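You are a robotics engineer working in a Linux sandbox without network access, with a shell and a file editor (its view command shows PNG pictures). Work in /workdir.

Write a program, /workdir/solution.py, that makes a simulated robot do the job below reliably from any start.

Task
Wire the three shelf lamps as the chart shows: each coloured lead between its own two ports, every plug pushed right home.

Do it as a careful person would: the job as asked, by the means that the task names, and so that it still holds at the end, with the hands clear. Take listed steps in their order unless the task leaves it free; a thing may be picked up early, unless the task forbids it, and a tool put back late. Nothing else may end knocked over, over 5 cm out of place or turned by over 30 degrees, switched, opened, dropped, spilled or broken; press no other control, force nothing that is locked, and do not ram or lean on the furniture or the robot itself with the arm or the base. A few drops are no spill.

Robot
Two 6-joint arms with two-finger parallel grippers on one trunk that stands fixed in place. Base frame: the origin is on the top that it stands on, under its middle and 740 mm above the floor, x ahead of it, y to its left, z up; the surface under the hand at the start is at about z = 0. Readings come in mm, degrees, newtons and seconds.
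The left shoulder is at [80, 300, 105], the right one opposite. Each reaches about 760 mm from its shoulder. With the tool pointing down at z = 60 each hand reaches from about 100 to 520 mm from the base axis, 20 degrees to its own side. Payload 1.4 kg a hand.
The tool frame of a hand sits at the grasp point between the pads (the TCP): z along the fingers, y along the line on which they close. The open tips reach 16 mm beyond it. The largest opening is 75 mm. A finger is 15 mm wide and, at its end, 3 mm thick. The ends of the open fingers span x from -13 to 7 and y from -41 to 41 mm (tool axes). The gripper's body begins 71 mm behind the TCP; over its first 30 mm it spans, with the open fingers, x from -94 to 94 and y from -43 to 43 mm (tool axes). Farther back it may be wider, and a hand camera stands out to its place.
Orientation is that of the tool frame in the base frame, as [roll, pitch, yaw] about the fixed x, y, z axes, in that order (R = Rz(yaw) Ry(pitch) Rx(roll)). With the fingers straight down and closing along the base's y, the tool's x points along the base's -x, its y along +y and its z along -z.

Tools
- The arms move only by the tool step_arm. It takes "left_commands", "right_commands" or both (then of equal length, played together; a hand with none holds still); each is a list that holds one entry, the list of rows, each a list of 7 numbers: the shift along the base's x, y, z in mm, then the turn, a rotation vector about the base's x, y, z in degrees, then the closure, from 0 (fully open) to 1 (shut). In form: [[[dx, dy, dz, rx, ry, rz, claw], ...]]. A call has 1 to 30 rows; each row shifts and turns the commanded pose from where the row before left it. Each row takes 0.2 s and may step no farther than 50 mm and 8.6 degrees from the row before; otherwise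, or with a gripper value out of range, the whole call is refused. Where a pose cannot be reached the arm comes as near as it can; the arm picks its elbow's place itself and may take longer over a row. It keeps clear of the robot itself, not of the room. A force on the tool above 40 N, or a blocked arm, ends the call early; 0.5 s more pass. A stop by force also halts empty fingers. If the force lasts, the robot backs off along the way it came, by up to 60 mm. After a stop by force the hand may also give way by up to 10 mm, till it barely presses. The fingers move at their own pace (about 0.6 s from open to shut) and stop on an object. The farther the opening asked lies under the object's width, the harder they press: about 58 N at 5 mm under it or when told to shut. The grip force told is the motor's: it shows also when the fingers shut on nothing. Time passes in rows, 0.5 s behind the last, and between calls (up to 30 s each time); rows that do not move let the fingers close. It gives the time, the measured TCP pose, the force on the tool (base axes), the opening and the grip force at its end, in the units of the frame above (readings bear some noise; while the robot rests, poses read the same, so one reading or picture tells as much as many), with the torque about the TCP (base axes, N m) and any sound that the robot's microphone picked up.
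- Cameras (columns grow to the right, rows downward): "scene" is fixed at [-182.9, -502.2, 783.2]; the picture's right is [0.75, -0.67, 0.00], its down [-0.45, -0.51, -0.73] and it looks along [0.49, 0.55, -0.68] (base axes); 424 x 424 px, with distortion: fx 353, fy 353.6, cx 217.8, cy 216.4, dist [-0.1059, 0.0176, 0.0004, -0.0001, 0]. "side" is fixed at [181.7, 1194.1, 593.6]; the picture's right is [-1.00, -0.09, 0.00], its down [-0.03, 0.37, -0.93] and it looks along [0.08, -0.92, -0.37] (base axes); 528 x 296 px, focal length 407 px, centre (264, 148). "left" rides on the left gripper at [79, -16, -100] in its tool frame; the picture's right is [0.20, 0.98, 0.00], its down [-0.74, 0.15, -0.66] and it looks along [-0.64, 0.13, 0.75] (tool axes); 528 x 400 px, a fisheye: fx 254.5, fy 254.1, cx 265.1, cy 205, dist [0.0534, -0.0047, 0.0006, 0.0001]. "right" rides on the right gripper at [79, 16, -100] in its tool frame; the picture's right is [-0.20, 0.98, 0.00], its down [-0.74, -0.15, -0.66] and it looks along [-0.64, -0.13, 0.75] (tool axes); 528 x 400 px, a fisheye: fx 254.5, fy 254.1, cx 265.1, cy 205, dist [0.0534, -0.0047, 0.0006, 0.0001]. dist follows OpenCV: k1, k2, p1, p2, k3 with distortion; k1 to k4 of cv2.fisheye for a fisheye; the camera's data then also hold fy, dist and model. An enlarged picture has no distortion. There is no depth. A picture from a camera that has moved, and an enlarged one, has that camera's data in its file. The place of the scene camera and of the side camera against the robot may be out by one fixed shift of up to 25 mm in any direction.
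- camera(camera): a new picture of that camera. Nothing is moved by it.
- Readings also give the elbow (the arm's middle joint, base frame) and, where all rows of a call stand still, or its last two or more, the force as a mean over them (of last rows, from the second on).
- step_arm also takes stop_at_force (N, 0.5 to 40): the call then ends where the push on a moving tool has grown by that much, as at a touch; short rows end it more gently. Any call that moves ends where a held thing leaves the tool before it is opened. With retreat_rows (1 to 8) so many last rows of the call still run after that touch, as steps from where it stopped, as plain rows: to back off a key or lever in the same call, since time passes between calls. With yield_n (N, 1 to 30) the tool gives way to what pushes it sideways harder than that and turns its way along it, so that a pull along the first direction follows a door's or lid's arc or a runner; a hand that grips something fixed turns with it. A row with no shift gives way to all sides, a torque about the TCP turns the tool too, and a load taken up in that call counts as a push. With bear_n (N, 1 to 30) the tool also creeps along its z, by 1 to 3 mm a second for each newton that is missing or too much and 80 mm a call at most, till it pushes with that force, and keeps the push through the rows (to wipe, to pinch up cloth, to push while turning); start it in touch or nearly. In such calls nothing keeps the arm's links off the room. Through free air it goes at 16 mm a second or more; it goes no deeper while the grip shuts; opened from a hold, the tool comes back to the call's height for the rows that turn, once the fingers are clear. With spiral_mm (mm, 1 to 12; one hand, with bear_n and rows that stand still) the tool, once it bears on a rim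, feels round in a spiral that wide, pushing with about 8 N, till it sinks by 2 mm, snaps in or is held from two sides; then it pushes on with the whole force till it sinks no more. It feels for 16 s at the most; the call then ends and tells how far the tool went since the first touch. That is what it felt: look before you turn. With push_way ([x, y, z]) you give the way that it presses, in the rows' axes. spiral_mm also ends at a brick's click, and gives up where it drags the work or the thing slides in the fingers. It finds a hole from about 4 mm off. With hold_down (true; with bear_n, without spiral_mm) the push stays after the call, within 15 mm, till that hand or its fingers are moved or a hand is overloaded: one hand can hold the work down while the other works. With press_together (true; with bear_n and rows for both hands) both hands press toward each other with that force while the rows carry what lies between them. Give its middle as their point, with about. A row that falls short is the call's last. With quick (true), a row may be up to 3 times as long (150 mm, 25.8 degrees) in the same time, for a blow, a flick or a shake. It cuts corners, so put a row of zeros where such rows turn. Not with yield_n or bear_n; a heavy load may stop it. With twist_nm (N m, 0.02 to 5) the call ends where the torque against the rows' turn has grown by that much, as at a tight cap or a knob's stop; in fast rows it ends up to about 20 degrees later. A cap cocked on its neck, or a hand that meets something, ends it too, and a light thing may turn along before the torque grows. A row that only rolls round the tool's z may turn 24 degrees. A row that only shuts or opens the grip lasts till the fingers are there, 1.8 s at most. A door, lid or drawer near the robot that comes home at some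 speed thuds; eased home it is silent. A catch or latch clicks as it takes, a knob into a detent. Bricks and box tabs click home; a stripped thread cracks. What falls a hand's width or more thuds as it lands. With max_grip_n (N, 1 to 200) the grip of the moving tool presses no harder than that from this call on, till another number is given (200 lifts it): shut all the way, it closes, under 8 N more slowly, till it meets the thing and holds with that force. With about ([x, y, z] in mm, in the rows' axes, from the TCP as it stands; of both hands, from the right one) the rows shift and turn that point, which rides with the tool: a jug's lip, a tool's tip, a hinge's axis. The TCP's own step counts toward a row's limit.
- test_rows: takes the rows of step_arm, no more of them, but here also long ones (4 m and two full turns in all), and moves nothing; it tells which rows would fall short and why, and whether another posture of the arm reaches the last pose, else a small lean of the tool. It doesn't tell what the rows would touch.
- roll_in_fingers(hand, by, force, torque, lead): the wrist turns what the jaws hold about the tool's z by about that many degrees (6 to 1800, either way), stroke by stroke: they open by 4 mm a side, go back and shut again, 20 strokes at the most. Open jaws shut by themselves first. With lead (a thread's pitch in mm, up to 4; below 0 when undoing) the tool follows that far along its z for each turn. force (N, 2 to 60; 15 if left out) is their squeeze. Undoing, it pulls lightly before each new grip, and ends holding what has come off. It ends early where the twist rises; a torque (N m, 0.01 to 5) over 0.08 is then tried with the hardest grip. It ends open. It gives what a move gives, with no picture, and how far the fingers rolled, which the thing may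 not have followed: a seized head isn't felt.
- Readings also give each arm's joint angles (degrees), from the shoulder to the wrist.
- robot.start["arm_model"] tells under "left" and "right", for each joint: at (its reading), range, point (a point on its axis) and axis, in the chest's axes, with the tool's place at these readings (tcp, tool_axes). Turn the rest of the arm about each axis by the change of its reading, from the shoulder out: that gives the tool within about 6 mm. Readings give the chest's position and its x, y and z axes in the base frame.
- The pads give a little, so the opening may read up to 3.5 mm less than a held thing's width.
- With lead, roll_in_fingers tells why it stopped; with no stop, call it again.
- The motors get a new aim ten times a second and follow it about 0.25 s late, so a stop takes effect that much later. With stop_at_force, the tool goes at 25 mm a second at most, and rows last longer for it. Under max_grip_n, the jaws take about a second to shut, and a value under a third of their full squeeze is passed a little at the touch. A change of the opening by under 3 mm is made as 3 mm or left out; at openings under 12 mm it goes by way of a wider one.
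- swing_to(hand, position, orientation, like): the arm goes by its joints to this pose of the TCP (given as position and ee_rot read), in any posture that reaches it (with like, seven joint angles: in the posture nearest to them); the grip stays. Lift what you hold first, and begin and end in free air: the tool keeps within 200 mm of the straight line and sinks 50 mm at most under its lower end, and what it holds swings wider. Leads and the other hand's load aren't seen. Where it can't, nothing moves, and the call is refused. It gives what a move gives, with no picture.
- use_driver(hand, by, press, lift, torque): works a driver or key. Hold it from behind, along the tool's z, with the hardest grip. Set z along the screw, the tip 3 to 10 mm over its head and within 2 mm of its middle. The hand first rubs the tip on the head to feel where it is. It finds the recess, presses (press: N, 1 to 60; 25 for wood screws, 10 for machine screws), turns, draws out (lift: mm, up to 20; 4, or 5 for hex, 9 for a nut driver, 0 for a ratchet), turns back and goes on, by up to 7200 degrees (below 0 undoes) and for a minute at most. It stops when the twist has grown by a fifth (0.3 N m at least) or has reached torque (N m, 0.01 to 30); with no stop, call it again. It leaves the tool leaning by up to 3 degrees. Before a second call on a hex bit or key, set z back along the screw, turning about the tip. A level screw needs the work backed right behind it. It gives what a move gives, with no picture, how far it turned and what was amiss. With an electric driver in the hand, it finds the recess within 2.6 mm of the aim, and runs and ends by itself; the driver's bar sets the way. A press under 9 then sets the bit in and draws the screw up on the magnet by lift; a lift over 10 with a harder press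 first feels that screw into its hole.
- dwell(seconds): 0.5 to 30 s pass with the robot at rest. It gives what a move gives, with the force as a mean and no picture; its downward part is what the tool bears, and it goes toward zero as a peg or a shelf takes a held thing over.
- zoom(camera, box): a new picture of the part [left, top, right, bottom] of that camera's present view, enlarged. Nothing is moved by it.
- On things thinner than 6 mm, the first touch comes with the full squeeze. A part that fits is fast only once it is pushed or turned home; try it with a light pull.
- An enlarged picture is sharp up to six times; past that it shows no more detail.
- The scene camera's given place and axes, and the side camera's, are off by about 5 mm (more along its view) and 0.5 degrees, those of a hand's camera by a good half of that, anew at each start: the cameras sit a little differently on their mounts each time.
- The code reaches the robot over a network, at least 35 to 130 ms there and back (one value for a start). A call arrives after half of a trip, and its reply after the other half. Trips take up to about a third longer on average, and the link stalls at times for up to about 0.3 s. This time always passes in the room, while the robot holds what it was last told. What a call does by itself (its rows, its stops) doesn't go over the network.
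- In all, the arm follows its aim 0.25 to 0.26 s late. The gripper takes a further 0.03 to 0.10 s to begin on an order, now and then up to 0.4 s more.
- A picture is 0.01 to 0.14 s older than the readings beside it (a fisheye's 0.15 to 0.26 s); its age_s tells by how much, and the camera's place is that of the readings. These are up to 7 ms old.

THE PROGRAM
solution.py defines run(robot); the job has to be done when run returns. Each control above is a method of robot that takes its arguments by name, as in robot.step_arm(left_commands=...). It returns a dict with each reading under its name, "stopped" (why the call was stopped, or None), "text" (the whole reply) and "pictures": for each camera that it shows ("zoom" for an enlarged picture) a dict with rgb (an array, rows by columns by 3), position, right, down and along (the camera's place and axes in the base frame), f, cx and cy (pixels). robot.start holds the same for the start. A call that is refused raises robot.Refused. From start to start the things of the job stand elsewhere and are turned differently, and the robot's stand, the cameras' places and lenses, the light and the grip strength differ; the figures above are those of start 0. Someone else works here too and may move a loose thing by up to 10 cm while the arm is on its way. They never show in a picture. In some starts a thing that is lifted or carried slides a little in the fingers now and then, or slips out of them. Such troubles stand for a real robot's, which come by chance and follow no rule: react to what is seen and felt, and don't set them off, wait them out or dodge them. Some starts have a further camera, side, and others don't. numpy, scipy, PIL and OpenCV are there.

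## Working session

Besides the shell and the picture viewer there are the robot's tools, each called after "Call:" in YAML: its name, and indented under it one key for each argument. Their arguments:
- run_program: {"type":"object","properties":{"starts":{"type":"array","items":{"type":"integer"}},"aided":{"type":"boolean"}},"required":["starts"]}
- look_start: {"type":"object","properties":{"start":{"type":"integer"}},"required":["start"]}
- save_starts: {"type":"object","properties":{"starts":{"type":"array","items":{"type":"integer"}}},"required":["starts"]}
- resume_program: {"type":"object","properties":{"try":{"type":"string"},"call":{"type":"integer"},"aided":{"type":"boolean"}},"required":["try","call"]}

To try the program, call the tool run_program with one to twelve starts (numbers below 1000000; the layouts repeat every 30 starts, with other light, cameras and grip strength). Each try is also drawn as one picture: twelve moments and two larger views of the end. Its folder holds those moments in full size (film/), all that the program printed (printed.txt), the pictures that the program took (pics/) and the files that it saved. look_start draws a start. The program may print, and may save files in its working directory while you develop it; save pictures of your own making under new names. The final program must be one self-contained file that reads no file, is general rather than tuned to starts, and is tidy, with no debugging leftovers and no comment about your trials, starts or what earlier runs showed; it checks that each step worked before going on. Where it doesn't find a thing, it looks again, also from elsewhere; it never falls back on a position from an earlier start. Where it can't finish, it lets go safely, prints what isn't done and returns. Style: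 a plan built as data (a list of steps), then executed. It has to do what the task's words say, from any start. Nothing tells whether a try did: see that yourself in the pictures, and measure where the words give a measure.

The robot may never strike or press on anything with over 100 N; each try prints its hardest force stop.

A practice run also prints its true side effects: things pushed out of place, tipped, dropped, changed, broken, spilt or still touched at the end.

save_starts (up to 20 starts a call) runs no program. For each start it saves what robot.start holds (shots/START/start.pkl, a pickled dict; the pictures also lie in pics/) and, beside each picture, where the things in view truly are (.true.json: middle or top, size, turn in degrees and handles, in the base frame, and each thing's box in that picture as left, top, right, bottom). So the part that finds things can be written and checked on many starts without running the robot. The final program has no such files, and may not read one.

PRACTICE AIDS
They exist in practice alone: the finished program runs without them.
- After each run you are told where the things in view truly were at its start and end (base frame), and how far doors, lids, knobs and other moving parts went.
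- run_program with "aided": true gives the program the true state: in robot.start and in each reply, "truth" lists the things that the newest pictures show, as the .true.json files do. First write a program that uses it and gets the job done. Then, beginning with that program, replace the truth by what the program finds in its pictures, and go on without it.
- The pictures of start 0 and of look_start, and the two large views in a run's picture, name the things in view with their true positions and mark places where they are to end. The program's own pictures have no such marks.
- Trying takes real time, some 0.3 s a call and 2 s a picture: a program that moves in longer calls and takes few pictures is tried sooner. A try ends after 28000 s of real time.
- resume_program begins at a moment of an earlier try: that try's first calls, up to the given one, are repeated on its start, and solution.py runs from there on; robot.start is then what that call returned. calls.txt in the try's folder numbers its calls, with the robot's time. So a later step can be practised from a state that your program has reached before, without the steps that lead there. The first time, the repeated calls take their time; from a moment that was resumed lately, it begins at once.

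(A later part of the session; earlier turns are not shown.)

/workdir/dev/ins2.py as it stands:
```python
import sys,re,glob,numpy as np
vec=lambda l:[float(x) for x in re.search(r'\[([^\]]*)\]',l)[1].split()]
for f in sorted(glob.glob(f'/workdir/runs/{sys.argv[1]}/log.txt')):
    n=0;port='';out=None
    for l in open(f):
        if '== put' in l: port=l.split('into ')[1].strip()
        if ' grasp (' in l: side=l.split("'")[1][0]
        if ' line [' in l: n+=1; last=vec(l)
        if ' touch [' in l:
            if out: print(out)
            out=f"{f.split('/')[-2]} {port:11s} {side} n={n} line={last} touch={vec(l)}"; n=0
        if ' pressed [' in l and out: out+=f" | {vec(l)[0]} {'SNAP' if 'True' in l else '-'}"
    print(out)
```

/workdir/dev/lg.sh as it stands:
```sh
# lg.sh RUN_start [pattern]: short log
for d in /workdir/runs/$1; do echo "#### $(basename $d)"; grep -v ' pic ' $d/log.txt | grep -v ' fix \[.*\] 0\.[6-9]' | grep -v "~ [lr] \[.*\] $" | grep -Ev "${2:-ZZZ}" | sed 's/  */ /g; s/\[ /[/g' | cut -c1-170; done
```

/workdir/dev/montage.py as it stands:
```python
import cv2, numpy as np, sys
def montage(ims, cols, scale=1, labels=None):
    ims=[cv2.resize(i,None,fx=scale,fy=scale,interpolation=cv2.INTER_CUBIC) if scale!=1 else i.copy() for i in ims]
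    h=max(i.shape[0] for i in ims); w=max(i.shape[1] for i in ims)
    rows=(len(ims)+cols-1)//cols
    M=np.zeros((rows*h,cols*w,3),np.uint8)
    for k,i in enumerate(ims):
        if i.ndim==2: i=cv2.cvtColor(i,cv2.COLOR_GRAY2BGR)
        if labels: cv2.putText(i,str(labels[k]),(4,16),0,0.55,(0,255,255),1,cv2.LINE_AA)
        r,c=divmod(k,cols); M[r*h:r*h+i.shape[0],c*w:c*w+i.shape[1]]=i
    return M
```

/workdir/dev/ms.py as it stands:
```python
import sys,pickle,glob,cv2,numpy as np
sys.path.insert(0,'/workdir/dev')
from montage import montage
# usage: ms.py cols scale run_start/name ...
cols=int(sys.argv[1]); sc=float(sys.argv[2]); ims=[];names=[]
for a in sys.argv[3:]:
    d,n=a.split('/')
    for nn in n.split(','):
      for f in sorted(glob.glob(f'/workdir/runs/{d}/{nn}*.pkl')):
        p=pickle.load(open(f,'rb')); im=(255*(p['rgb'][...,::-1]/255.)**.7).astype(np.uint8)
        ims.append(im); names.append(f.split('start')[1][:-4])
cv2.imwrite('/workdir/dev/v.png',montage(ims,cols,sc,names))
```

Call:
run_program:
  starts: [0,11,2,3,4,5]
  aided: true

```text
start 0: the program ran to its end; ended at 676 s after 387 calls; force stops 0; side effects: none; picture: runs/026_start0/film.png
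truly, at the start (base frame, mm): red lead middle [256.0, 151.0, 3.0]; red barrel plug middle [349.0, 230.0, 7.0], turned -71.0 degrees; red barrel plug middle [378.0, 145.0, 7.0], turned -71.0 degrees; blue lead middle [191.0, 348.0, 3.0]; blue barrel plug middle [313.0, 355.0, 7.0], turned -109.0 degrees; blue barrel plug middle [284.0, 269.0, 7.0], turned -109.0 degrees; yellow lead middle [240.0, -303.0, 3.0]; yellow barrel plug middle [362.0, -291.0, 7.0], turned -106.0 degrees; yellow barrel plug middle [337.0, -378.0, 7.0], turned -106.0 degrees; black lead middle [187.0, 9.0, 4.0]; black barrel plug middle [309.0, -5.0, 7.0], turned -116.0 degrees; black barrel plug middle [267.0, -83.0, 7.0], turned -118.0 degrees; orange lead middle [273.0, -13.0, 3.0]; orange barrel plug middle [389.0, 28.0, 7.0], turned -93.0 degrees; orange barrel plug middle [385.0, -62.0, 7.0], turned -93.0 degrees; wiring chart middle [633.0, -34.0, 178.0], turned -92.0 degrees
truly, at the end (base frame, mm): red lead middle [315.0, 309.0, 16.0]; red barrel plug middle [427.0, 360.0, 34.0], turned -90.0 degrees; red barrel plug middle [427.0, 267.0, 34.0], turned -90.0 degrees; blue lead middle [322.0, 134.0, 20.0]; blue barrel plug middle [427.0, 223.0, 34.0], turned -90.0 degrees; blue barrel plug middle [427.0, 25.0, 34.0], turned -90.0 degrees; yellow lead middle [320.0, -106.0, 17.0]; yellow barrel plug middle [427.0, -15.0, 34.0], turned -91.0 degrees; yellow barrel plug middle [427.0, -200.0, 34.0], turned -91.0 degrees; black lead middle [328.0, 23.0, 25.0]; black barrel plug middle [427.0, -55.0, 34.0], turned 88.0 degrees; black barrel plug middle [427.0, 125.0, 34.0], turned -90.0 degrees; orange lead middle [325.0, -203.0, 16.0]; orange barrel plug middle [427.0, -95.0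, 34.0], turned -90.0 degrees; orange barrel plug middle [427.0, -315.0, 34.0], turned -90.0 degrees
Could not put a blue plug into splitter in: the fingers did not shut on the blue plug alone.
All ten plugs are in their ports and right home.

start 11: the program ran to its end; ended at 717 s after 405 calls; force stops 0; side effects: none; picture: runs/026_start11/film.png
truly, at the start (base frame, mm): red lead middle [213.0, 120.0, 3.0]; red barrel plug middle [333.0, 97.0, 6.0], turned -125.0 degrees; red barrel plug middle [285.0, 20.0, 7.0], turned -119.0 degrees; blue lead middle [155.0, 119.0, 5.0]; blue barrel plug middle [253.0, 189.0, 7.0], turned -74.0 degrees; blue barrel plug middle [276.0, 113.0, 7.0], turned -75.0 degrees; yellow lead middle [254.0, -357.0, 3.0]; yellow barrel plug middle [373.0, -386.0, 7.0], turned -125.0 degrees; yellow barrel plug middle [321.0, -459.0, 7.0], turned -125.0 degrees; black lead middle [178.0, -97.0, 3.0]; black barrel plug middle [294.0, -58.0, 7.0], turned -93.0 degrees; black barrel plug middle [290.0, -148.0, 7.0], turned -93.0 degrees; orange lead middle [271.0, -12.0, 5.0]; orange barrel plug middle [389.0, 16.0, 7.0], turned -100.0 degrees; orange barrel plug middle [374.0, -72.0, 7.0], turned -100.0 degrees; wiring chart middle [652.0, -34.0, 178.0], turned -91.0 degrees
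truly, at the end (base frame, mm): red lead middle [314.0, 211.0, 17.0]; red barrel plug middle [427.0, 260.0, 34.0], turned -90.0 degrees; red barrel plug middle [427.0, 167.0, 34.0], turned -90.0 degrees; blue lead middle [321.0, 23.0, 17.0]; blue barrel plug middle [427.0, 123.0, 34.0], turned -89.0 degrees; blue barrel plug middle [426.0, -75.0, 34.0], turned -90.0 degrees; yellow lead middle [324.0, -224.0, 19.0]; yellow barrel plug middle [427.0, -115.0, 34.0], turned -90.0 degrees; yellow barrel plug middle [427.0, -300.0, 34.0], turned -90.0 degrees; black lead middle [319.0, -63.0, 16.0]; black barrel plug middle [427.0, 25.0, 34.0], turned -90.0 degrees; black barrel plug middle [427.0, -155.0, 34.0], turned -90.0 degrees; orange lead middle [330.0, -286.0, 17.0]; orange barrel plug middle [427.0, -195.0, 34.0], turned -90.0 degrees; orange barrel plug middle [427.0, -415.0, 34.0], turned -91.0 degrees
Could not put a blue plug into dimmer out: the fingers did not get down to the lead.
All ten plugs are in their ports and right home.

start 2: the program ran to its end; ended at 1009 s after 539 calls; force stops 0; side effects: none; picture: runs/026_start2/film.png
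truly, at the start (base frame, mm): red lead middle [181.0, 136.0, 4.0]; red barrel plug middle [274.0, 205.0, 7.0], turned -78.0 degrees; red barrel plug middle [308.0, 128.0, 6.0], turned -77.0 degrees; blue lead middle [225.0, 477.0, 3.0]; blue barrel plug middle [339.0, 523.0, 7.0], turned -89.0 degrees; blue barrel plug middle [340.0, 433.0, 7.0], turned -89.0 degrees; yellow lead middle [121.0, -99.0, 3.0]; yellow barrel plug middle [238.0, -63.0, 7.0], turned -94.0 degrees; yellow barrel plug middle [231.0, -152.0, 7.0], turned -94.0 degrees; black lead middle [249.0, -40.0, 3.0]; black barrel plug middle [371.0, -46.0, 7.0], turned -114.0 degrees; black barrel plug middle [334.0, -128.0, 7.0], turned -114.0 degrees; orange lead middle [230.0, 131.0, 3.0]; orange barrel plug middle [348.0, 153.0, 7.0], turned -99.0 degrees; orange barrel plug middle [335.0, 64.0, 7.0], turned -99.0 degrees; wiring chart middle [649.0, 116.0, 178.0], turned -91.0 degrees
truly, at the end (base frame, mm): red lead middle [315.0, 404.0, 16.0]; red barrel plug middle [427.0, 460.0, 34.0], turned -90.0 degrees; red barrel plug middle [427.0, 367.0, 34.0], turned -90.0 degrees; blue lead middle [321.0, 224.0, 16.0]; blue barrel plug middle [427.0, 323.0, 34.0], turned -90.0 degrees; blue barrel plug middle [427.0, 125.0, 33.0], turned -90.0 degrees; yellow lead middle [320.0, -5.0, 17.0]; yellow barrel plug middle [427.0, 85.0, 34.0], turned -90.0 degrees; yellow barrel plug middle [427.0, -100.0, 34.0], turned -91.0 degrees; black lead middle [331.0, 107.0, 13.0]; black barrel plug middle [427.0, 225.0, 34.0], turned -89.0 degrees; black barrel plug middle [427.0, 45.0, 34.0], turned -90.0 degrees; orange lead middle [327.0, -95.0, 15.0]; orange barrel plug middle [427.0, 5.0, 34.0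], turned -90.0 degrees; orange barrel plug middle [427.0, -214.0, 34.0], turned -92.0 degrees; wiring chart middle [649.0, 116.0, 178.0], turned -91.0 degrees
Could not put a black plug into splitter 2: the fingers did not shut on the black plug alone.
Could not put a yellow plug into splitter 1: the right arm fell short.
Could not put a yellow plug into white lamp: the yellow plug did not go into white lamp.
All ten plugs are in their ports and right home.

start 3: the program ran to its end; ended at 749 s after 422 calls; force stops 0; side effects: none; picture: runs/026_start3/film.png
truly, at the start (base frame, mm): red lead middle [182.0, 2.0, 3.0]; red barrel plug middle [244.0, 108.0, 7.0], turned -52.0 degrees; red barrel plug middle [299.0, 37.0, 7.0], turned -52.0 degrees; blue lead middle [194.0, 309.0, 3.0]; blue barrel plug middle [284.0, 392.0, 7.0], turned -69.0 degrees; blue barrel plug middle [316.0, 308.0, 7.0], turned -69.0 degrees; yellow lead middle [215.0, -366.0, 3.0]; yellow barrel plug middle [309.0, -287.0, 7.0], turned -72.0 degrees; yellow barrel plug middle [337.0, -373.0, 7.0], turned -72.0 degrees; black lead middle [238.0, -217.0, 3.0]; black barrel plug middle [333.0, -140.0, 7.0], turned -72.0 degrees; black barrel plug middle [360.0, -226.0, 7.0], turned -72.0 degrees; orange lead middle [267.0, -31.0, 6.0]; orange barrel plug middle [374.0, 30.0, 7.0], turned -85.0 degrees; orange barrel plug middle [382.0, -59.0, 7.0], turned -85.0 degrees; wiring chart middle [638.0, 67.0, 178.0], turned -86.0 degrees
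truly, at the end (base frame, mm): red lead middle [314.0, 316.0, 16.0]; red barrel plug middle [427.0, 360.0, 34.0], turned -90.0 degrees; red barrel plug middle [427.0, 267.0, 34.0], turned -90.0 degrees; blue lead middle [321.0, 123.0, 15.0]; blue barrel plug middle [427.0, 223.0, 34.0], turned -90.0 degrees; blue barrel plug middle [427.0, 25.0, 34.0], turned -90.0 degrees; yellow lead middle [321.0, -97.0, 16.0]; yellow barrel plug middle [427.0, -15.0, 34.0], turned -89.0 degrees; yellow barrel plug middle [427.0, -200.0, 34.0], turned -90.0 degrees; black lead middle [344.0, 16.0, 22.0]; black barrel plug middle [427.0, -55.0, 34.0], turned -90.0 degrees; black barrel plug middle [427.0, 125.0, 34.0], turned -90.0 degrees; orange lead middle [324.0, -203.0, 17.0]; orange barrel plug middle [427.0, -95.0, 34.0], turned -90.0 degrees; orange barrel plug middle [427.0, -315.0, 34.0], turned -90.0 degrees; wiring chart middle [638.0, 67.0, 178.0], turned -86.0 degrees
Could not put a black plug into brass lamp: there is no place for the black plug.
All ten plugs are in their ports and right home.

start 4: the program ran to its end; ended at 1013 s after 563 calls; force stops 0; side effects: none; picture: runs/026_start4/film.png
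truly, at the start (base frame, mm): red lead middle [188.0, 192.0, 4.0]; red barrel plug middle [311.0, 194.0, 7.0], turned -111.0 degrees; red barrel plug middle [278.0, 110.0, 7.0], turned -111.0 degrees; blue lead middle [233.0, 412.0, 3.0]; blue barrel plug middle [356.0, 410.0, 7.0], turned -113.0 degrees; blue barrel plug middle [321.0, 327.0, 7.0], turned -113.0 degrees; yellow lead middle [227.0, -285.0, 3.0]; yellow barrel plug middle [345.0, -255.0, 7.0], turned -97.0 degrees; yellow barrel plug middle [334.0, -344.0, 7.0], turned -97.0 degrees; black lead middle [240.0, -150.0, 3.0]; black barrel plug middle [339.0, -78.0, 7.0], turned -75.0 degrees; black barrel plug middle [362.0, -165.0, 7.0], turned -75.0 degrees; orange lead middle [267.0, 88.0, 3.0]; orange barrel plug middle [390.0, 87.0, 7.0], turned -112.0 degrees; orange barrel plug middle [356.0, 4.0, 7.0], turned -112.0 degrees; wiring chart middle [637.0, -66.0, 178.0], turned -91.0 degrees
truly, at the end (base frame, mm): red lead middle [315.0, 311.0, 16.0]; red barrel plug middle [427.0, 360.0, 34.0], turned -90.0 degrees; red barrel plug middle [427.0, 267.0, 34.0], turned -90.0 degrees; blue lead middle [321.0, 127.0, 16.0]; blue barrel plug middle [427.0, 223.0, 34.0], turned -90.0 degrees; blue barrel plug middle [427.0, 25.0, 34.0], turned -91.0 degrees; yellow lead middle [320.0, -107.0, 16.0]; yellow barrel plug middle [427.0, -15.0, 34.0], turned -90.0 degrees; yellow barrel plug middle [427.0, -200.0, 34.0], turned -90.0 degrees; black lead middle [320.0, 33.0, 15.0]; black barrel plug middle [427.0, 125.0, 34.0], turned -90.0 degrees; black barrel plug middle [427.0, -55.0, 34.0], turned -90.0 degrees; orange lead middle [324.0, -204.0, 17.0]; orange barrel plug middle [427.0, -95.0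, 34.0], turned -90.0 degrees; orange barrel plug middle [427.0, -315.0, 34.0], turned -91.0 degrees; wiring chart middle [637.0, -66.0, 178.0], turned -91.0 degrees
Could not put a orange plug into splitter 3: there is no place for the orange plug.
Could not put a orange plug into splitter 3: there is no place for the orange plug.
Could not put a blue plug into dimmer out: another cable lies over the blue plug.
Could not put a orange plug into splitter 3: the fingers missed the cable.
Could not put a orange plug into splitter 3: there is no place for the orange plug.
Could not put a orange plug into splitter 3: there is no place for the orange plug.
Could not put a orange plug into splitter 3: the fingers missed the cable.
Could not put a orange plug into splitter 3: there is no place for the orange plug.
All ten plugs are in their ports and right home.

start 5: the program ran to its end; ended at 676 s after 386 calls; force stops 0; side effects: none; picture: runs/026_start5/film.png
truly, at the start (base frame, mm): red lead middle [225.0, 195.0, 3.0]; red barrel plug middle [347.0, 208.0, 7.0], turned -106.0 degrees; red barrel plug middle [323.0, 121.0, 7.0], turned -106.0 degrees; blue lead middle [253.0, 351.0, 3.0]; blue barrel plug middle [354.0, 419.0, 7.0], turned -78.0 degrees; blue barrel plug middle [373.0, 331.0, 7.0], turned -78.0 degrees; yellow lead middle [196.0, -237.0, 5.0]; yellow barrel plug middle [313.0, -266.0, 7.0], turned -126.0 degrees; yellow barrel plug middle [264.0, -341.0, 6.0], turned -125.0 degrees; black lead middle [214.0, -181.0, 3.0]; black barrel plug middle [315.0, -114.0, 7.0], turned -77.0 degrees; black barrel plug middle [336.0, -202.0, 7.0], turned -79.0 degrees; orange lead middle [242.0, -49.0, 3.0]; orange barrel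 plug middle [339.0, 26.0, 7.0], turned -74.0 degrees; orange barrel plug middle [364.0, -61.0, 7.0], turned -74.0 degrees; wiring chart middle [632.0, -1.0, 178.0], turned -92.0 degrees
truly, at the end (base frame, mm): red lead middle [315.0, 311.0, 16.0]; red barrel plug middle [427.0, 360.0, 34.0], turned -90.0 degrees; red barrel plug middle [427.0, 267.0, 34.0], turned -90.0 degrees; blue lead middle [321.0, 123.0, 16.0]; blue barrel plug middle [427.0, 223.0, 34.0], turned -90.0 degrees; blue barrel plug middle [427.0, 25.0, 34.0], turned -90.0 degrees; yellow lead middle [333.0, -131.0, 19.0]; yellow barrel plug middle [427.0, -16.0, 34.0], turned -88.0 degrees; yellow barrel plug middle [427.0, -200.0, 34.0], turned -91.0 degrees; black lead middle [334.0, 1.0, 21.0]; black barrel plug middle [427.0, 125.0, 34.0], turned -89.0 degrees; black barrel plug middle [427.0, -55.0, 34.0], turned -89.0 degrees; orange lead middle [327.0, -193.0, 18.0]; orange barrel plug middle [427.0, -95.0, 34.0], turned -90.0 degrees; orange barrel plug middle [427.0, -315.0, 34.0], turned -90.0 degrees
All ten plugs are in their ports and right home.
```

```bash
cd /workdir && python dev/ins2.py '026*' | tail -8; sh dev/lg.sh '026_start4' 'line|fix|test|~|hover|down|between|hold|touch|pressed|check' | cut -c1-170 | sed -n 16,200p
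```

```text
026_start5 brass lamp  l n=3 line=[-3.0, 0.4, -0.2] touch=[-4.8, 1.1, 0.7] | -1.2 SNAP
026_start5 splitter 2  r n=3 line=[-3.5, 0.7, -0.3] touch=[-3.4, -2.8, 0.7] | 0.0 SNAP
026_start5 splitter 1  r n=2 line=[-3.1, 0.3, 0.5] touch=[-1.9, -0.2, 1.1] | -3.7 - | 6.1 SNAP
026_start5 white lamp  r n=3 line=[-2.6, -0.9, 0.6] touch=[-1.7, -1.2, 1.1] | 3.8 SNAP
026_start5 green lamp  r n=2 line=[-3.9, 0.0, -0.5] touch=[-8.6, 0.5, -0.6] | -0.2 SNAP
026_start5 splitter 3  r n=3 line=[-2.1, -0.3, -0.5] touch=[-2.9, -1.4, 0.5] | -0.2 SNAP
026_start5 splitter in l n=4 line=[-2.1, 0.9, -0.3] touch=[-4.6, 2.5, 0.8] | -0.1 SNAP
026_start5 dimmer out  l n=3 line=[-1.5, 0.7, -0.3] touch=[-2.0, 1.9, 0.6] | 2.9 SNAP | 1.8 -
 43 c23 == read the chart
 48 c26 chart [('red red blu bla blu yel bla ora yel ora', 30)]
 48 c26 plan power out dimmer in brass lamp splitter 2 splitter 1 white lamp green lamp splitter 3 splitter in dimmer out
 48 c26 == put a red plug into power out
 54 c31 seen ora[-39.1 57.9]-22/1.00 blu[-106.8 297.5]-22/0.98 ora[-71.5 -24.4]-21/0.98 blu[-71.7 380.9]-20/0.95 red[-116.9 165.3]-20/0.94
 54 c32 top [-116.7 165.3] -20 0.96 9 0
 54 c32 pinch Pinch(along=16, gap=28.0, tips=2.5) 0.0
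 54 c33 grasp ('left', (Pinch(along=16, gap=28.0, tips=2.5), 35, 0, True))
 74 c45 shut 11.3
 74 c45 draw out [5.3 14.1 0. ]
 95 c58 == put a red plug into dimmer in
 98 c60 seen ora[-72.3 -25.9]-23/1.00 blu[-106.9 299.4]-21/0.96 red[-153.3 78.4]-68/0.95 blu[-72. 383.2]-21/0.90 bla[-89. -97.7]15/0.82
 98 c61 top [-153.3 78.4] -68 0.97 499 31
 98 c61 pinch Pinch(along=16, gap=20, tips=2.5) 1.5
 98 c61 grasp ('left', (Pinch(along=16, gap=20, tips=2.5), 35, 0, True))
 115 c71 shut 11.5
 115 c71 draw out [-13.9 -5.6 0. ]
 138 c84 == put a black plug into brass lamp
 143 c87 seen ora[-71.1 -25.6]-22/0.96 yel[-81.1 -282.9]-7/0.96 bla[-65.3 -186.8]15/0.91 bla[-88.6 -98.9]16/0.85 ora[-37.6 57.4]-22/0.81
 143 c88 top [-88.2 -99.5] 14 0.89 0 0
 143 c88 pinch Pinch(along=16, gap=28.0, tips=2.5) 0.0
 143 c88 grasp ('left', (Pinch(along=16, gap=28.0, tips=2.5), 35, 0, True))
 173 c101 shut 11.3
 203 c117 == put a black plug into splitter 2
 209 c120 seen yel[-81.9 -282.3]-7/0.98 yel[-92.7 -372.2]-8/0.96 bla[-71.2 -194.5]-60/0.90
 209 c121 top [-71.3 -194.5] -60 0.91 0 30
 209 c121 pinch Pinch(along=16, gap=28.0, tips=2.5) 0.0
 209 c121 grasp ('right', (Pinch(along=16, gap=28.0, tips=2.5), 35, 0, True))
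 236 c135 shut 11.5
 288 c161 == put a yellow plug into splitter 1
 290 c163 seen yel[-81.6 -282.5]-8/0.96 yel[-92.9 -372. ]-8/0.95
 290 c164 top [-81.6 -281.8] -7 0.97 0 0
 290 c164 pinch Pinch(along=16, gap=28.0, tips=2.5) 0.0
 290 c165 grasp ('right', (Pinch(along=16, gap=28.0, tips=2.5), 35, 0, True))
 309 c176 shut 11.5
 334 c190 == put a yellow plug into white lamp
 338 c192 seen yel[-103. -355.1]-72/0.99
 338 c193 top [-103. -354.3] -72 0.99 0 35
 338 c193 pinch Pinch(along=16, gap=28.0, tips=2.5) 0.0
 338 c193 grasp ('right', (Pinch(along=16, gap=28.0, tips=2.5), 35, 0, True))
 360 c204 shut 11.3
 388 c218 == put a orange plug into green lamp
 390 c220 seen ora[-71.9 -25.6]-22/0.99 ora[-37.8 57. ]-23/0.96
 390 c221 top [-71. -25.7] -23 1.0 671 1568
 390 c221 pinch Pinch(along=16, gap=28.0, tips=2.5) 0.0
 390 c221 grasp ('right', (Pinch(along=16, gap=28.0, tips=2.5), 35, 0, True))
 416 c233 shut 11.3
 416 c233 draw out [5.8 13.8 0. ]
 418 c236 cable on top
 420 c237 draw out [-17.4 23.1 0. ]
 445 c251 == put a orange plug into splitter 3
 450 c254 seen ora[-98.8 -16.9]73/1.00
 450 c255 top [-37.8 57. ] -23 0.0 158 1472
 458 c258 seen ora[-98.2 -15.4]70/0.94
 458 c259 top [-98.2 -14.9] 70 0.94 727 1872
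 458 c259 pinch Pinch(along=16, gap=28.0, tips=2.5) 0.0
 458 c259 grasp ('right', (Pinch(along=16, gap=28.0, tips=2.5), 35, 0, True))
 475 c268 shut 11.5
 477 c270 !! there is no place for the orange plug
 489 c274 plan splitter 3 splitter in dimmer out
 489 c274 == put a orange plug into splitter 3
 493 c276 seen ora[-94. -18.3]79/0.99
 496 c278 seen ora[-93.4 -18.2]75/0.94
 496 c279 top [-93.8 -18. ] 75 0.96 774 1793
 496 c279 pinch Pinch(along=13, gap=28.0, tips=2.5) 1.0
 496 c279 grasp ('right', (Pinch(along=13, gap=28.0, tips=2.5), 35, 0, True))
 517 c289 shut 11.5
 517 c289 draw out [-14.5 3.8 0. ]
 520 c292 !! there is no place for the orange plug
 530 c296 plan splitter in dimmer out splitter 3
 530 c296 == put a blue plug into splitter in
 536 c299 seen blu[-106.8 297.1]-22/0.97 blu[-72.2 380.5]-22/0.96
 536 c300 top [-106.9 296.9] -23 0.98 514 1682
 536 c300 pinch Pinch(along=16, gap=28.0, tips=2.5) 0.0
 536 c301 grasp ('left', (Pinch(along=16, gap=28.0, tips=2.5), 35, 0, True))
 558 c313 shut 11.3
 588 c329 == put a blue plug into dimmer out
 592 c331 seen blu[-75.2 313.5]61/0.99
 592 c332 top [-72.2 380.5] -22 0.0 130 647
 595 c334 seen blu[-74.7 315. ]60/0.97
 595 c335 top [-74.1 315.1] 59 0.98 449 1632
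 595 c335 pinch Pinch(along=16, gap=28.0, tips=2.5) 0.0
 595 c335 grasp ('left', (Pinch(along=16, gap=28.0, tips=2.5), 35, 0, True))
 615 c345 shut 11.5
 615 c345 draw out [12.8 -7.8 -0. ]
 617 c348 cable on top
 619 c349 draw out [-0.2 -29.1 -0. ]
 622 c352 cable on top
 624 c353 !! another cable lies over the blue plug
 629 c357 plan dimmer out splitter 3
 629 c357 == put a blue plug into dimmer out
 633 c359 seen blu[-87.8 284.9]62/0.98
 635 c361 seen blu[-88. 285.1]62/0.97
 635 c362 top [-87.4 284.8] 60 0.98 383 1022
 635 c362 pinch Pinch(along=16, gap=28.0, tips=2.5) 0.0
 635 c362 grasp ('left', (Pinch(along=16, gap=28.0, tips=2.5), 35, 0, True))
 655 c372 shut 11.3
 656 c374 cable on top
 658 c375 draw out [-12.7 -21.3 0. ]
 688 c391 == put a orange plug into splitter 3
 690 c393 seen ora[-100.9 -6.4]82/0.99
 693 c395 seen ora[-100.6 -6.3]82/0.98
 693 c396 top [-100.6 -5.9] 82 0.97 1122 3368
 693 c396 pinch Pinch(along=16, gap=28.0, tips=2.5) 0.0
 693 c396 grasp ('right', (Pinch(along=16, gap=28.0, tips=2.5), 35, 0, True))
 696 c398 seen ora[-100.8 -6.4]84/0.97
 696 c398 drag [-110.7 -85.8] 71 [-0. -80. 0.]
 719 c407 shut 0.0
 719 c407 !! the fingers missed the cable
 722 c409 plan splitter 3
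 722 c409 == put a orange plug into splitter 3
 726 c411 seen ora[-101.9 -7.4]84/0.98
 726 c412 top [-101.7 -6.6] 84 0.99 1049 3272
 726 c412 pinch Pinch(along=16, gap=28.0, tips=2.5) 0.0
 726 c412 grasp ('right', (Pinch(along=16, gap=28.0, tips=2.5), 35, 0, True))
 747 c422 shut 11.5
 747 c422 draw out [-24.9 2.7 0. ]
 750 c425 !! there is no place for the orange plug
 762 c429 plan splitter 3
 762 c429 == put a orange plug into splitter 3
 767 c431 seen ora[-97.6 3.9]86/0.99
 770 c433 seen ora[-97.7 3.6]87/0.99
 770 c434 top [-97.7 4.4] 87 1.0 1037 4132
 770 c434 pinch Pinch(along=16, gap=28.0, tips=2.5) 0.0
 770 c434 grasp ('right', (Pinch(along=16, gap=28.0, tips=2.5), 35, 0, True))
 785 c442 shut 11.5
 785 c442 draw out [-44.9 2.4 0. ]
 788 c445 !! there is no place for the orange plug
 800 c449 plan splitter 3
 800 c449 == put a orange plug into splitter 3
 805 c451 seen ora[-123.9 3.2]89/0.98
 808 c453 seen ora[-124.1 3.1]89/0.98
 808 c454 top [-124.5 3.3] 89 0.98 944 3490
 808 c454 pinch Pinch(along=16, gap=28.0, tips=2.5) 0.0
 808 c454 grasp ('right', (Pinch(along=16, gap=28.0, tips=2.5), 35, 0, True))
 812 c456 seen ora[-123.9 2.6]90/0.99
 812 c456 drag [-129.5 -97.5] 68 [40. -69.3 0. ]
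 832 c464 shut 0.0
 832 c464 !! the fingers missed the cable
 835 c466 plan splitter 3
 835 c466 == put a orange plug into splitter 3
 839 c468 seen ora[-112.4 -1.5]80/0.98
 839 c469 top [-112.4 -1. ] 80 0.97 962 3373
 839 c469 pinch Pinch(along=16, gap=28.0, tips=2.5) 0.0
 839 c469 grasp ('right', (Pinch(along=16, gap=28.0, tips=2.5), 35, 0, True))
 857 c478 shut 11.5
 857 c478 draw out [-14.8 2.7 -0. ]
 890 c497 !! there is no place for the orange plug
 903 c501 plan splitter 3
 903 c501 == put a orange plug into splitter 3
 907 c503 seen ora[-85. -108.6]42/0.97
 910 c505 seen ora[-84.6 -107.8]42/0.96
 910 c506 top [-84.7 -107.6] 42 0.94 119 418
 910 c506 pinch Pinch(along=16, gap=28.0, tips=2.5) 0.0
 910 c506 grasp ('right', (Pinch(along=16, gap=28.0, tips=2.5), 35, 0, True))
 927 c515 shut 11.5
 958 c532 plan green lamp white lamp splitter 3 splitter 2 splitter 1 splitter in brass lamp dimmer out dimmer in power out
 1008 c562 == take the hands away
```

```bash
cd /workdir && awk '$1>=458 && $1<=530 || $1>=747 && $1<=765 || $1>=855 && $1<=903' runs/026_start4/log.txt | grep -v ' fix' | sed 's/  */ /g' | cut -c1-200
```

```text
 458 c258 pic 073w
 458 c258 seen ora[-98.2 -15.4]70/0.94
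 458 c259 pic 074t
 458 c259 top [-98.2 -14.9] 70 0.94 727 1872
 458 c259 pinch Pinch(along=16, gap=28.0, tips=2.5) 0.0
 458 c259 grasp ('right', (Pinch(along=16, gap=28.0, tips=2.5), 35, 0, True))
 467 c262 pic 075w
 467 c263 pic 076v
 467 c263 hover [-6. 3.4 -0. -0. 0. 3.2] 0.78
 474 c266 down [0.3 0.6 0.5]
 474 c267 pic 077g
 474 c267 between [-2.6 -0.2 -0.9 0. 16.2 -6.2] 0.84
 475 c268 shut 11.5
 477 c270 pic 078h
 477 c270 hold [ 0. -1.9 -2.1 -0. 3.5 -3.4] 0.89
 477 c270 !! there is no place for the orange plug
 489 c274 plan splitter 3 splitter in dimmer out
 489 c274 == put a orange plug into splitter 3
 493 c276 pic 079w
 493 c276 seen ora[-94. -18.3]79/0.99
 496 c278 pic 080w
 496 c278 seen ora[-93.4 -18.2]75/0.94
 496 c279 pic 081t
 496 c279 top [-93.8 -18. ] 75 0.96 774 1793
 496 c279 pinch Pinch(along=13, gap=28.0, tips=2.5) 1.0
 496 c279 grasp ('right', (Pinch(along=13, gap=28.0, tips=2.5), 35, 0, True))
 502 c281 pic 082w
 502 c282 pic 083v
 502 c282 hover [-3.2 4.9 -0. -0. 0. 2.5] 0.78
 515 c287 down [0. 1.3 0.5]
 515 c288 pic 084g
 515 c288 between [-8.5 1.2 -0.1 0. 3.3 0.3] 0.57
 517 c289 shut 11.5
 517 c289 draw out [-14.5 3.8 0. ]
 520 c292 pic 085h
 520 c292 hold [-1.2 -0.7 2.1 0.1 11.9 1.4] 0.64
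 520 c292 !! there is no place for the orange plug
 530 c296 plan splitter in dimmer out splitter 3
 530 c296 == put a blue plug into splitter in
 747 c422 shut 11.5
 747 c422 draw out [-24.9 2.7 0. ]
 750 c425 pic 123h
 750 c425 hold [-5.8 -1.8 -1.7 -0. 19.6 -3.3] 0.71
 750 c425 !! there is no place for the orange plug
 762 c429 plan splitter 3
 762 c429 == put a orange plug into splitter 3
 855 c476 down [-1.7 -0.7 0.9]
 855 c477 pic 140g
 855 c477 between [-10.2 4.1 0.1 -0. 9. 1.6] 0.5
 857 c478 shut 11.5
 857 c478 draw out [-14.8 2.7 -0. ]
 859 c481 pic 141h
 859 c481 hold [-0.1 -0.8 -1. -0. 10. -0.2] 0.86
 867 c485 pic 142w
 867 c486 pic 143h
 867 c486 hold [-2. -1.2 -3.4 -0. 8.9 -3.3] 0.82
 871 c487 line [-1.4 -0.8 -1. ]
 873 c488 line [-0.2 0.9 4.2]
 876 c489 line [-1.8 0.4 -0.3]
 879 c490 ~ r [ -28.4 -120.2 43.1] F [-18.0, -4.4, 3.8] 
 879 c490 touch [-3.3 -0.6 -0.3]
 881 c491 ~ r [ -25.2 -122.3 45.1] F [-32.5, -3.2, 3.8] 
 882 c492 pressed [ -4.8 -119.6 32.6] False 0 24
 887 c493 ~ r [ -24.2 -121.6 45.9] F [-30.9, 2.7, 10.4] 
 888 c494 pressed [ -4.4 -118.7 31.6] False 5 25
 890 c496 pic 144w
 890 c497 pic 145h
 890 c497 hold [-0.7 -0.2 -0.3 -0. 0.8 -0.7] 0.91
 890 c497 !! there is no place for the orange plug
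 903 c501 plan splitter 3
 903 c501 == put a orange plug into splitter 3
```

```bash
cd /workdir/dev && python ms.py 4 0.62 026_start4/073w,074t,076v,077g,078h,081t,084g,085h,123h,140g,141h,143h
```

```text
(no output)
```

View /workdir/dev/v.png

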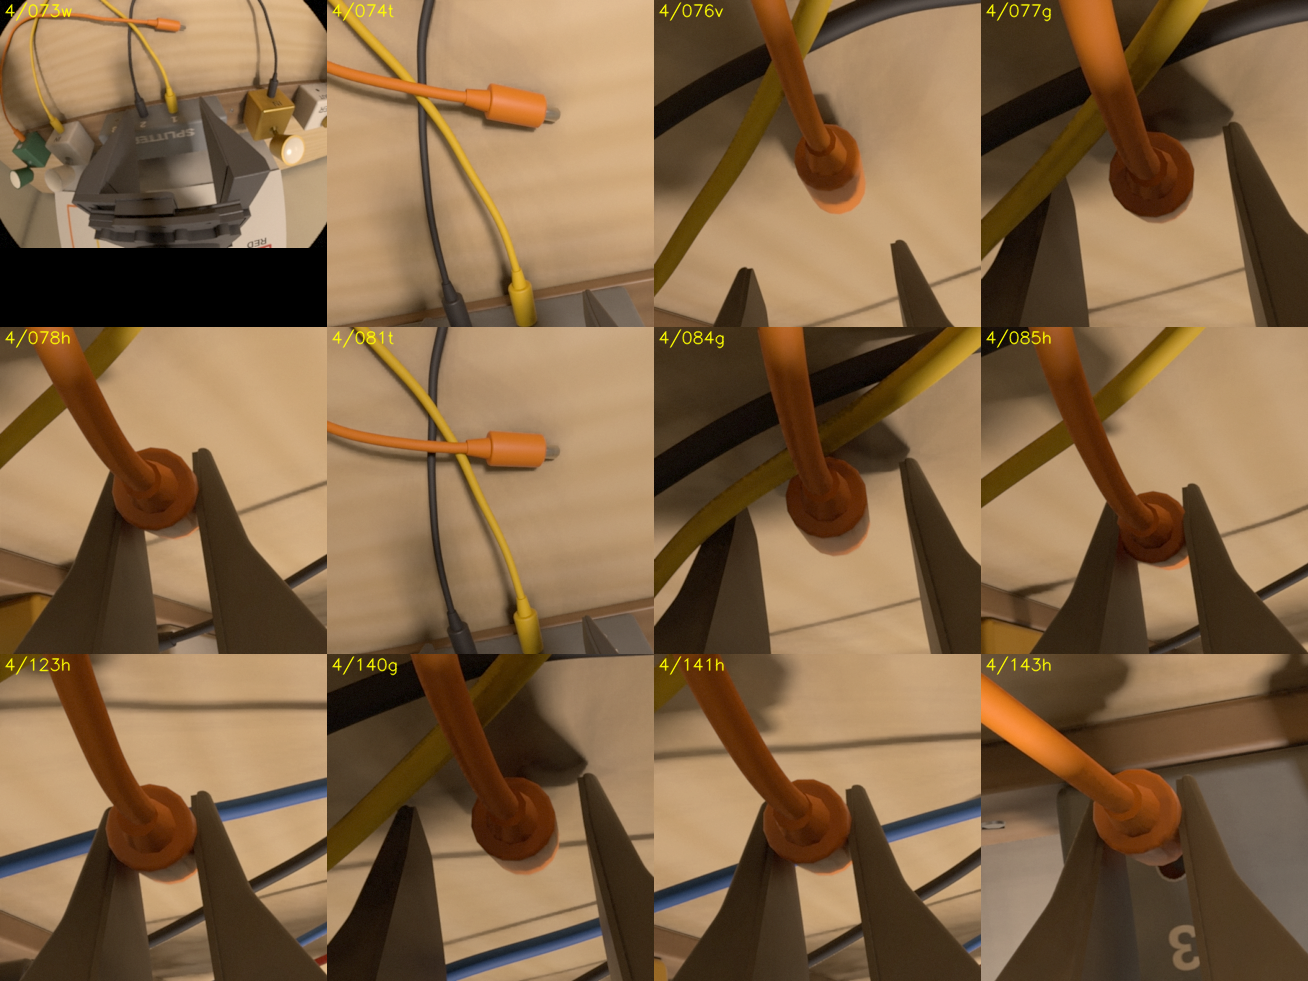

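```bash
cd /workdir && for s in 0 11 2 3 5; do sh dev/lg.sh "026_start$s" 'line|fix|test|~|hover|down|between|hold|touch|pressed|check|seen|top| grasp .*35, 0, True|pinch.* [0-4]\.[0-9]$|shut 11|board|mount|errors|look over|chart' | sed 's/Pinch(along=//; s/, tips=2.5)//' | cut -c1-110; done
```

```text
#### 026_start0
 49 c26 plan power out dimmer in green lamp splitter 3 brass lamp splitter 2 splitter in dimmer out splitter 1
 49 c26 == put a red plug into power out
 95 c53 == put a red plug into dimmer in
 129 c75 == put a orange plug into green lamp
 181 c103 == put a orange plug into splitter 3
 228 c129 == put a black plug into brass lamp
 290 c162 == put a black plug into splitter 2
 351 c192 == put a blue plug into splitter in
 355 c196 pinch 13, gap=28.0 61.8
 369 c207 brush from [-3.5 -12.7 11.7]
 370 c208 brush to [-1.5 1.1 9.4]
 382 c215 shut 0.0
 382 c215 !! the fingers did not shut on the blue plug alone
 385 c217 plan splitter 1 white lamp splitter in dimmer out
 385 c217 == put a yellow plug into splitter 1
 390 c222 pinch 7, gap=20 72.2
 410 c230 brush from [4.1 13.6 11.7]
 412 c231 brush to [0.1 -2. 13. ]
 422 c238 draw out [4.2 14.4 0. ]
 454 c255 == put a yellow plug into white lamp
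 481 c271 draw out [13.1 7.3 0. ]
 510 c287 == put a blue plug into splitter in
 568 c324 == put a blue plug into dimmer out
 596 c341 draw out [4.3 -29.7 -0. ]
 624 c356 plan power out dimmer in dimmer out brass lamp splitter in splitter 1 splitter 2 splitter 3 white la
 670 c386 == take the hands away
#### 026_start11
 48 c26 plan green lamp splitter 3 power out dimmer in brass lamp splitter 2 splitter in dimmer out splitter 1
 48 c26 == put a orange plug into green lamp
 91 c52 == put a orange plug into splitter 3
 138 c80 == put a red plug into power out
 188 c109 == put a red plug into dimmer in
 235 c137 == put a black plug into brass lamp
 286 c166 == put a black plug into splitter 2
 333 c192 == put a blue plug into splitter in
 362 c210 draw out [-10.1 11.1 0. ]
 395 c228 == put a blue plug into dimmer out
 399 c231 pinch 22, gap=28.0 52.2
 399 c231 grasp ('right', (16, gap=18, 41, 0, True))
 418 c239 brush from [-15.1 -0.6 12.8]
 420 c240 brush to [2. 0.2 14.5]
 449 c254 plan dimmer out splitter 1 white lamp
 449 c254 == put a blue plug into dimmer out
 456 c258 pinch 22, gap=28.0 57.0
 456 c259 grasp ('left', (16, gap=18, 20, 180, False))
 459 c261 drag [-203. 219.] 95 [-30. -52. 0.]
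 485 c271 shut 2.0
 497 c281 grasp ('left', (16, gap=28.0, 20, 180, False))
 520 c294 lay [-165. 198.] 30
 535 c301 grasp ('right', (16, gap=28.0, 41, 0, True))
 577 c324 == put a yellow plug into splitter 1
 628 c352 == put a yellow plug into white lamp
 674 c378 plan green lamp white lamp splitter 3 splitter 2 splitter 1 splitter in brass lamp dimmer out dimmer
 712 c404 == take the hands away
#### 026_start2
 48 c26 plan green lamp splitter 3 power out dimmer in brass lamp splitter 2 splitter in dimmer out splitter 1
 48 c26 == put a orange plug into green lamp
 97 c53 == put a orange plug into splitter 3
 156 c85 == put a red plug into power out
 205 c114 == put a red plug into dimmer in
 273 c154 == put a black plug into brass lamp
 326 c182 == put a black plug into splitter 2
 331 c186 pinch 22, gap=20 57.8
 355 c195 brush from [14.3 4.1 10. ]
 357 c196 brush to [0.9 -1.5 4.5]
 377 c206 shut 0.0
 377 c206 !! the fingers did not shut on the black plug alone
 380 c208 plan splitter 2 splitter in dimmer out splitter 1 white lamp
 380 c208 == put a black plug into splitter 2
 388 c213 pinch 7, gap=20 73.0
 391 c215 drag [-121.9 -214.6] 97 [40. 69.3 0. ]
 421 c226 shut 2.0
 485 c261 == put a blue plug into splitter in
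 536 c290 == put a blue plug into dimmer out
 568 c313 draw out [-13.7 -20.9 0. ]
 593 c327 == put a yellow plug into splitter 1
 603 c336 pinch 22, gap=20 79.2
 606 c337 !! the right arm fell short
 606 c337 plan splitter 1 white lamp
 606 c337 == put a yellow plug into splitter 1
 608 c341 pinch 22, gap=20 77.5
 612 c343 drag [-169.6 -141.9] 179 [-80. 0. 0.]
 630 c351 shut 2.0
 642 c362 pinch 22, gap=20 18.2
 660 c369 brush from [-27.3 19.5 13.6]
 663 c370 brush to [1.8 1.2 15.2]
 684 c380 draw out [-28.7 20. 0. ]
 708 c394 == put a yellow plug into white lamp
 885 c474 !! the yellow plug did not go into white lamp
 892 c478 plan white lamp
 892 c478 == put a yellow plug into white lamp
 950 c509 plan green lamp white lamp splitter 3 splitter 2 splitter 1 splitter in brass lamp dimmer out dimmer
 1004 c538 == take the hands away
#### 026_start3
 48 c26 plan green lamp splitter 3 splitter in dimmer out power out dimmer in brass lamp splitter 2 splitter 1
 48 c26 == put a orange plug into green lamp
 98 c55 == put a orange plug into splitter 3
 149 c84 == put a blue plug into splitter in
 200 c115 == put a blue plug into dimmer out
 246 c142 == put a red plug into power out
 298 c171 == put a red plug into dimmer in
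 339 c195 == put a black plug into brass lamp
 344 c201 grasp ('right', (16, gap=20, 41, 0, True))
 417 c240 !! there is no place for the black plug
 432 c244 plan splitter 1 white lamp brass lamp splitter 2
 432 c244 == put a yellow plug into splitter 1
 436 c247 pinch 22, gap=20 12.0
 456 c260 draw out [-6. -29.4 0. ]
 487 c276 == put a yellow plug into white lamp
 538 c305 == put a black plug into brass lamp
 540 c309 pinch 22, gap=20 30.8
 540 c309 grasp ('left', (16, gap=18, 41, 0, True))
 544 c311 drag [-82.5 -179.3] 144 [-69.3 40. 0. ]
 563 c319 shut 1.9
 635 c358 == put a black plug into splitter 2
 714 c400 plan power out dimmer in dimmer out brass lamp splitter in splitter 1 splitter 2 splitter 3 white la
 744 c421 == take the hands away
#### 026_start5
 48 c26 plan power out dimmer in brass lamp splitter 2 splitter 1 white lamp green lamp splitter 3 splitter in
 48 c26 == put a red plug into power out
 96 c55 == put a red plug into dimmer in
 142 c81 == put a black plug into brass lamp
 198 c111 == put a black plug into splitter 2
 250 c141 == put a yellow plug into splitter 1
 301 c170 == put a yellow plug into white lamp
 346 c195 == put a orange plug into green lamp
 349 c199 pinch 22, gap=20 9.2
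 368 c209 draw out [4.5 -14.3 -0. ]
 392 c223 == put a orange plug into splitter 3
 413 c235 draw out [-14.4 4.4 0. ]
 442 c251 == put a blue plug into splitter in
 476 c272 draw out [-24.4 -5.4 0. ]
 506 c289 == put a blue plug into dimmer out
 542 c314 draw out [-12.5 -21.5 0. ]
 569 c329 plan power out dimmer in dimmer out brass lamp splitter in splitter 1 splitter 2 splitter 3 white la
 633 c366 plan splitter 3 splitter 2 splitter 1 splitter in brass lamp dimmer out dimmer in power out
 671 c385 == take the hands away
```

```bash
cd /workdir && for s in 0 11 2; do grep -A16 -B8 'brush from' runs/026_start$s/log.txt | grep -E 'pic|brush|down|between|shut|!!|hover|~' | sed 's/  */ /g' | cut -c1-110 | awk '{printf "%s | ", $0} END {print "\n"}' | sed -E 's/ ?[0-9]+ c[0-9]+ //g'; done
```

```text
pic 064w | pic 065v | hover [ 0.1 -0.3 -0. 0. 0. -0.9] 0.95 | brush from [ -3.5 -12.7 11.7] | brush to [-1.5 1.1 9.4] | pic 066b | down [ 0. -0.6 -0.4] | pic 067g | between [ 0.1 -2.4 -0. 0. -0. 2.8] 0.03 | shut 0.0 | !! the fingers did not shut on the blue plug alone | pic 068w | pic 069t | pic 070w | pic 071v | hover [-0.9 0.7 -0. -0. 0. 0.7] 0.93 | brush from [ 4.1 13.6 11.7] | brush to [ 0.1 -2. 13. ] | pic 072b | down [-1. -0.2 -0.5] | pic 073g | between [ 1.4 -0.8 -0.5 0. -0.1 0.2] 0.96 | shut 11.6 | pic 074h | pic 075w | pic 076h | 

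pic 075t | pic 076w | pic 077v | hover [ 4.1 0.1 0. 0. -0. 0.8] 1.0 | brush from [-15.1 -0.6 12.8] | brush to [ 2. 0.2 14.5] | pic 078b | down [0.1 2.9 4. ] | pic 079g | between [-4.9 2. 1.2 0. -0.7 2.7] 0.9 | down [0.8 6.8 2.9] | !! the fingers did not get down to the lead | pic 080w | pic 081t | 

pic 064t | pic 065w | pic 066v | hover [ 0.6 -0.1 0. 0. -0. 0. ] 0.91 | brush from [14.3 4.1 10. ] | brush to [ 0.9 -1.5 4.5] | pic 067b | down [ 0.5 -0.4 0.5] | pic 068g | between [-0. -0.8 -0. -0. -0. 0.1] 0.02 | shut 0.0 | !! the fingers did not shut on the black plug alone | pic 069w | pic 070c | pic 071t | pic 124t | pic 125w | pic 126v | hover [-3.9 1.8 -0. -0. 0. 3.8] 0.91 | brush from [-27.3 19.5 13.6] | brush to [ 1.8 1.2 15.2] | pic 127b | down [ 1.3 -0.8 1.5] | pic 128g | between [ 2.1 2.8 -0.6 -0. 1.6 2.9] 0.89 | shut 11.3 | pic 129h | pic 130w | pic 131h | ~ l [-26.5 -38.6 48.8] F [-13.7, 4.9, -2.2]  | 
```

```bash
cd /workdir/dev && python ms.py 4 0.5 026_start0/063t,065v,066b,067g,069t,071v,072b,073g 026_start11/075t,077v,078b,079g 026_start2/064t,066v,067b,068g,124t,126v,127b,128g
```

```text
(no output)
```

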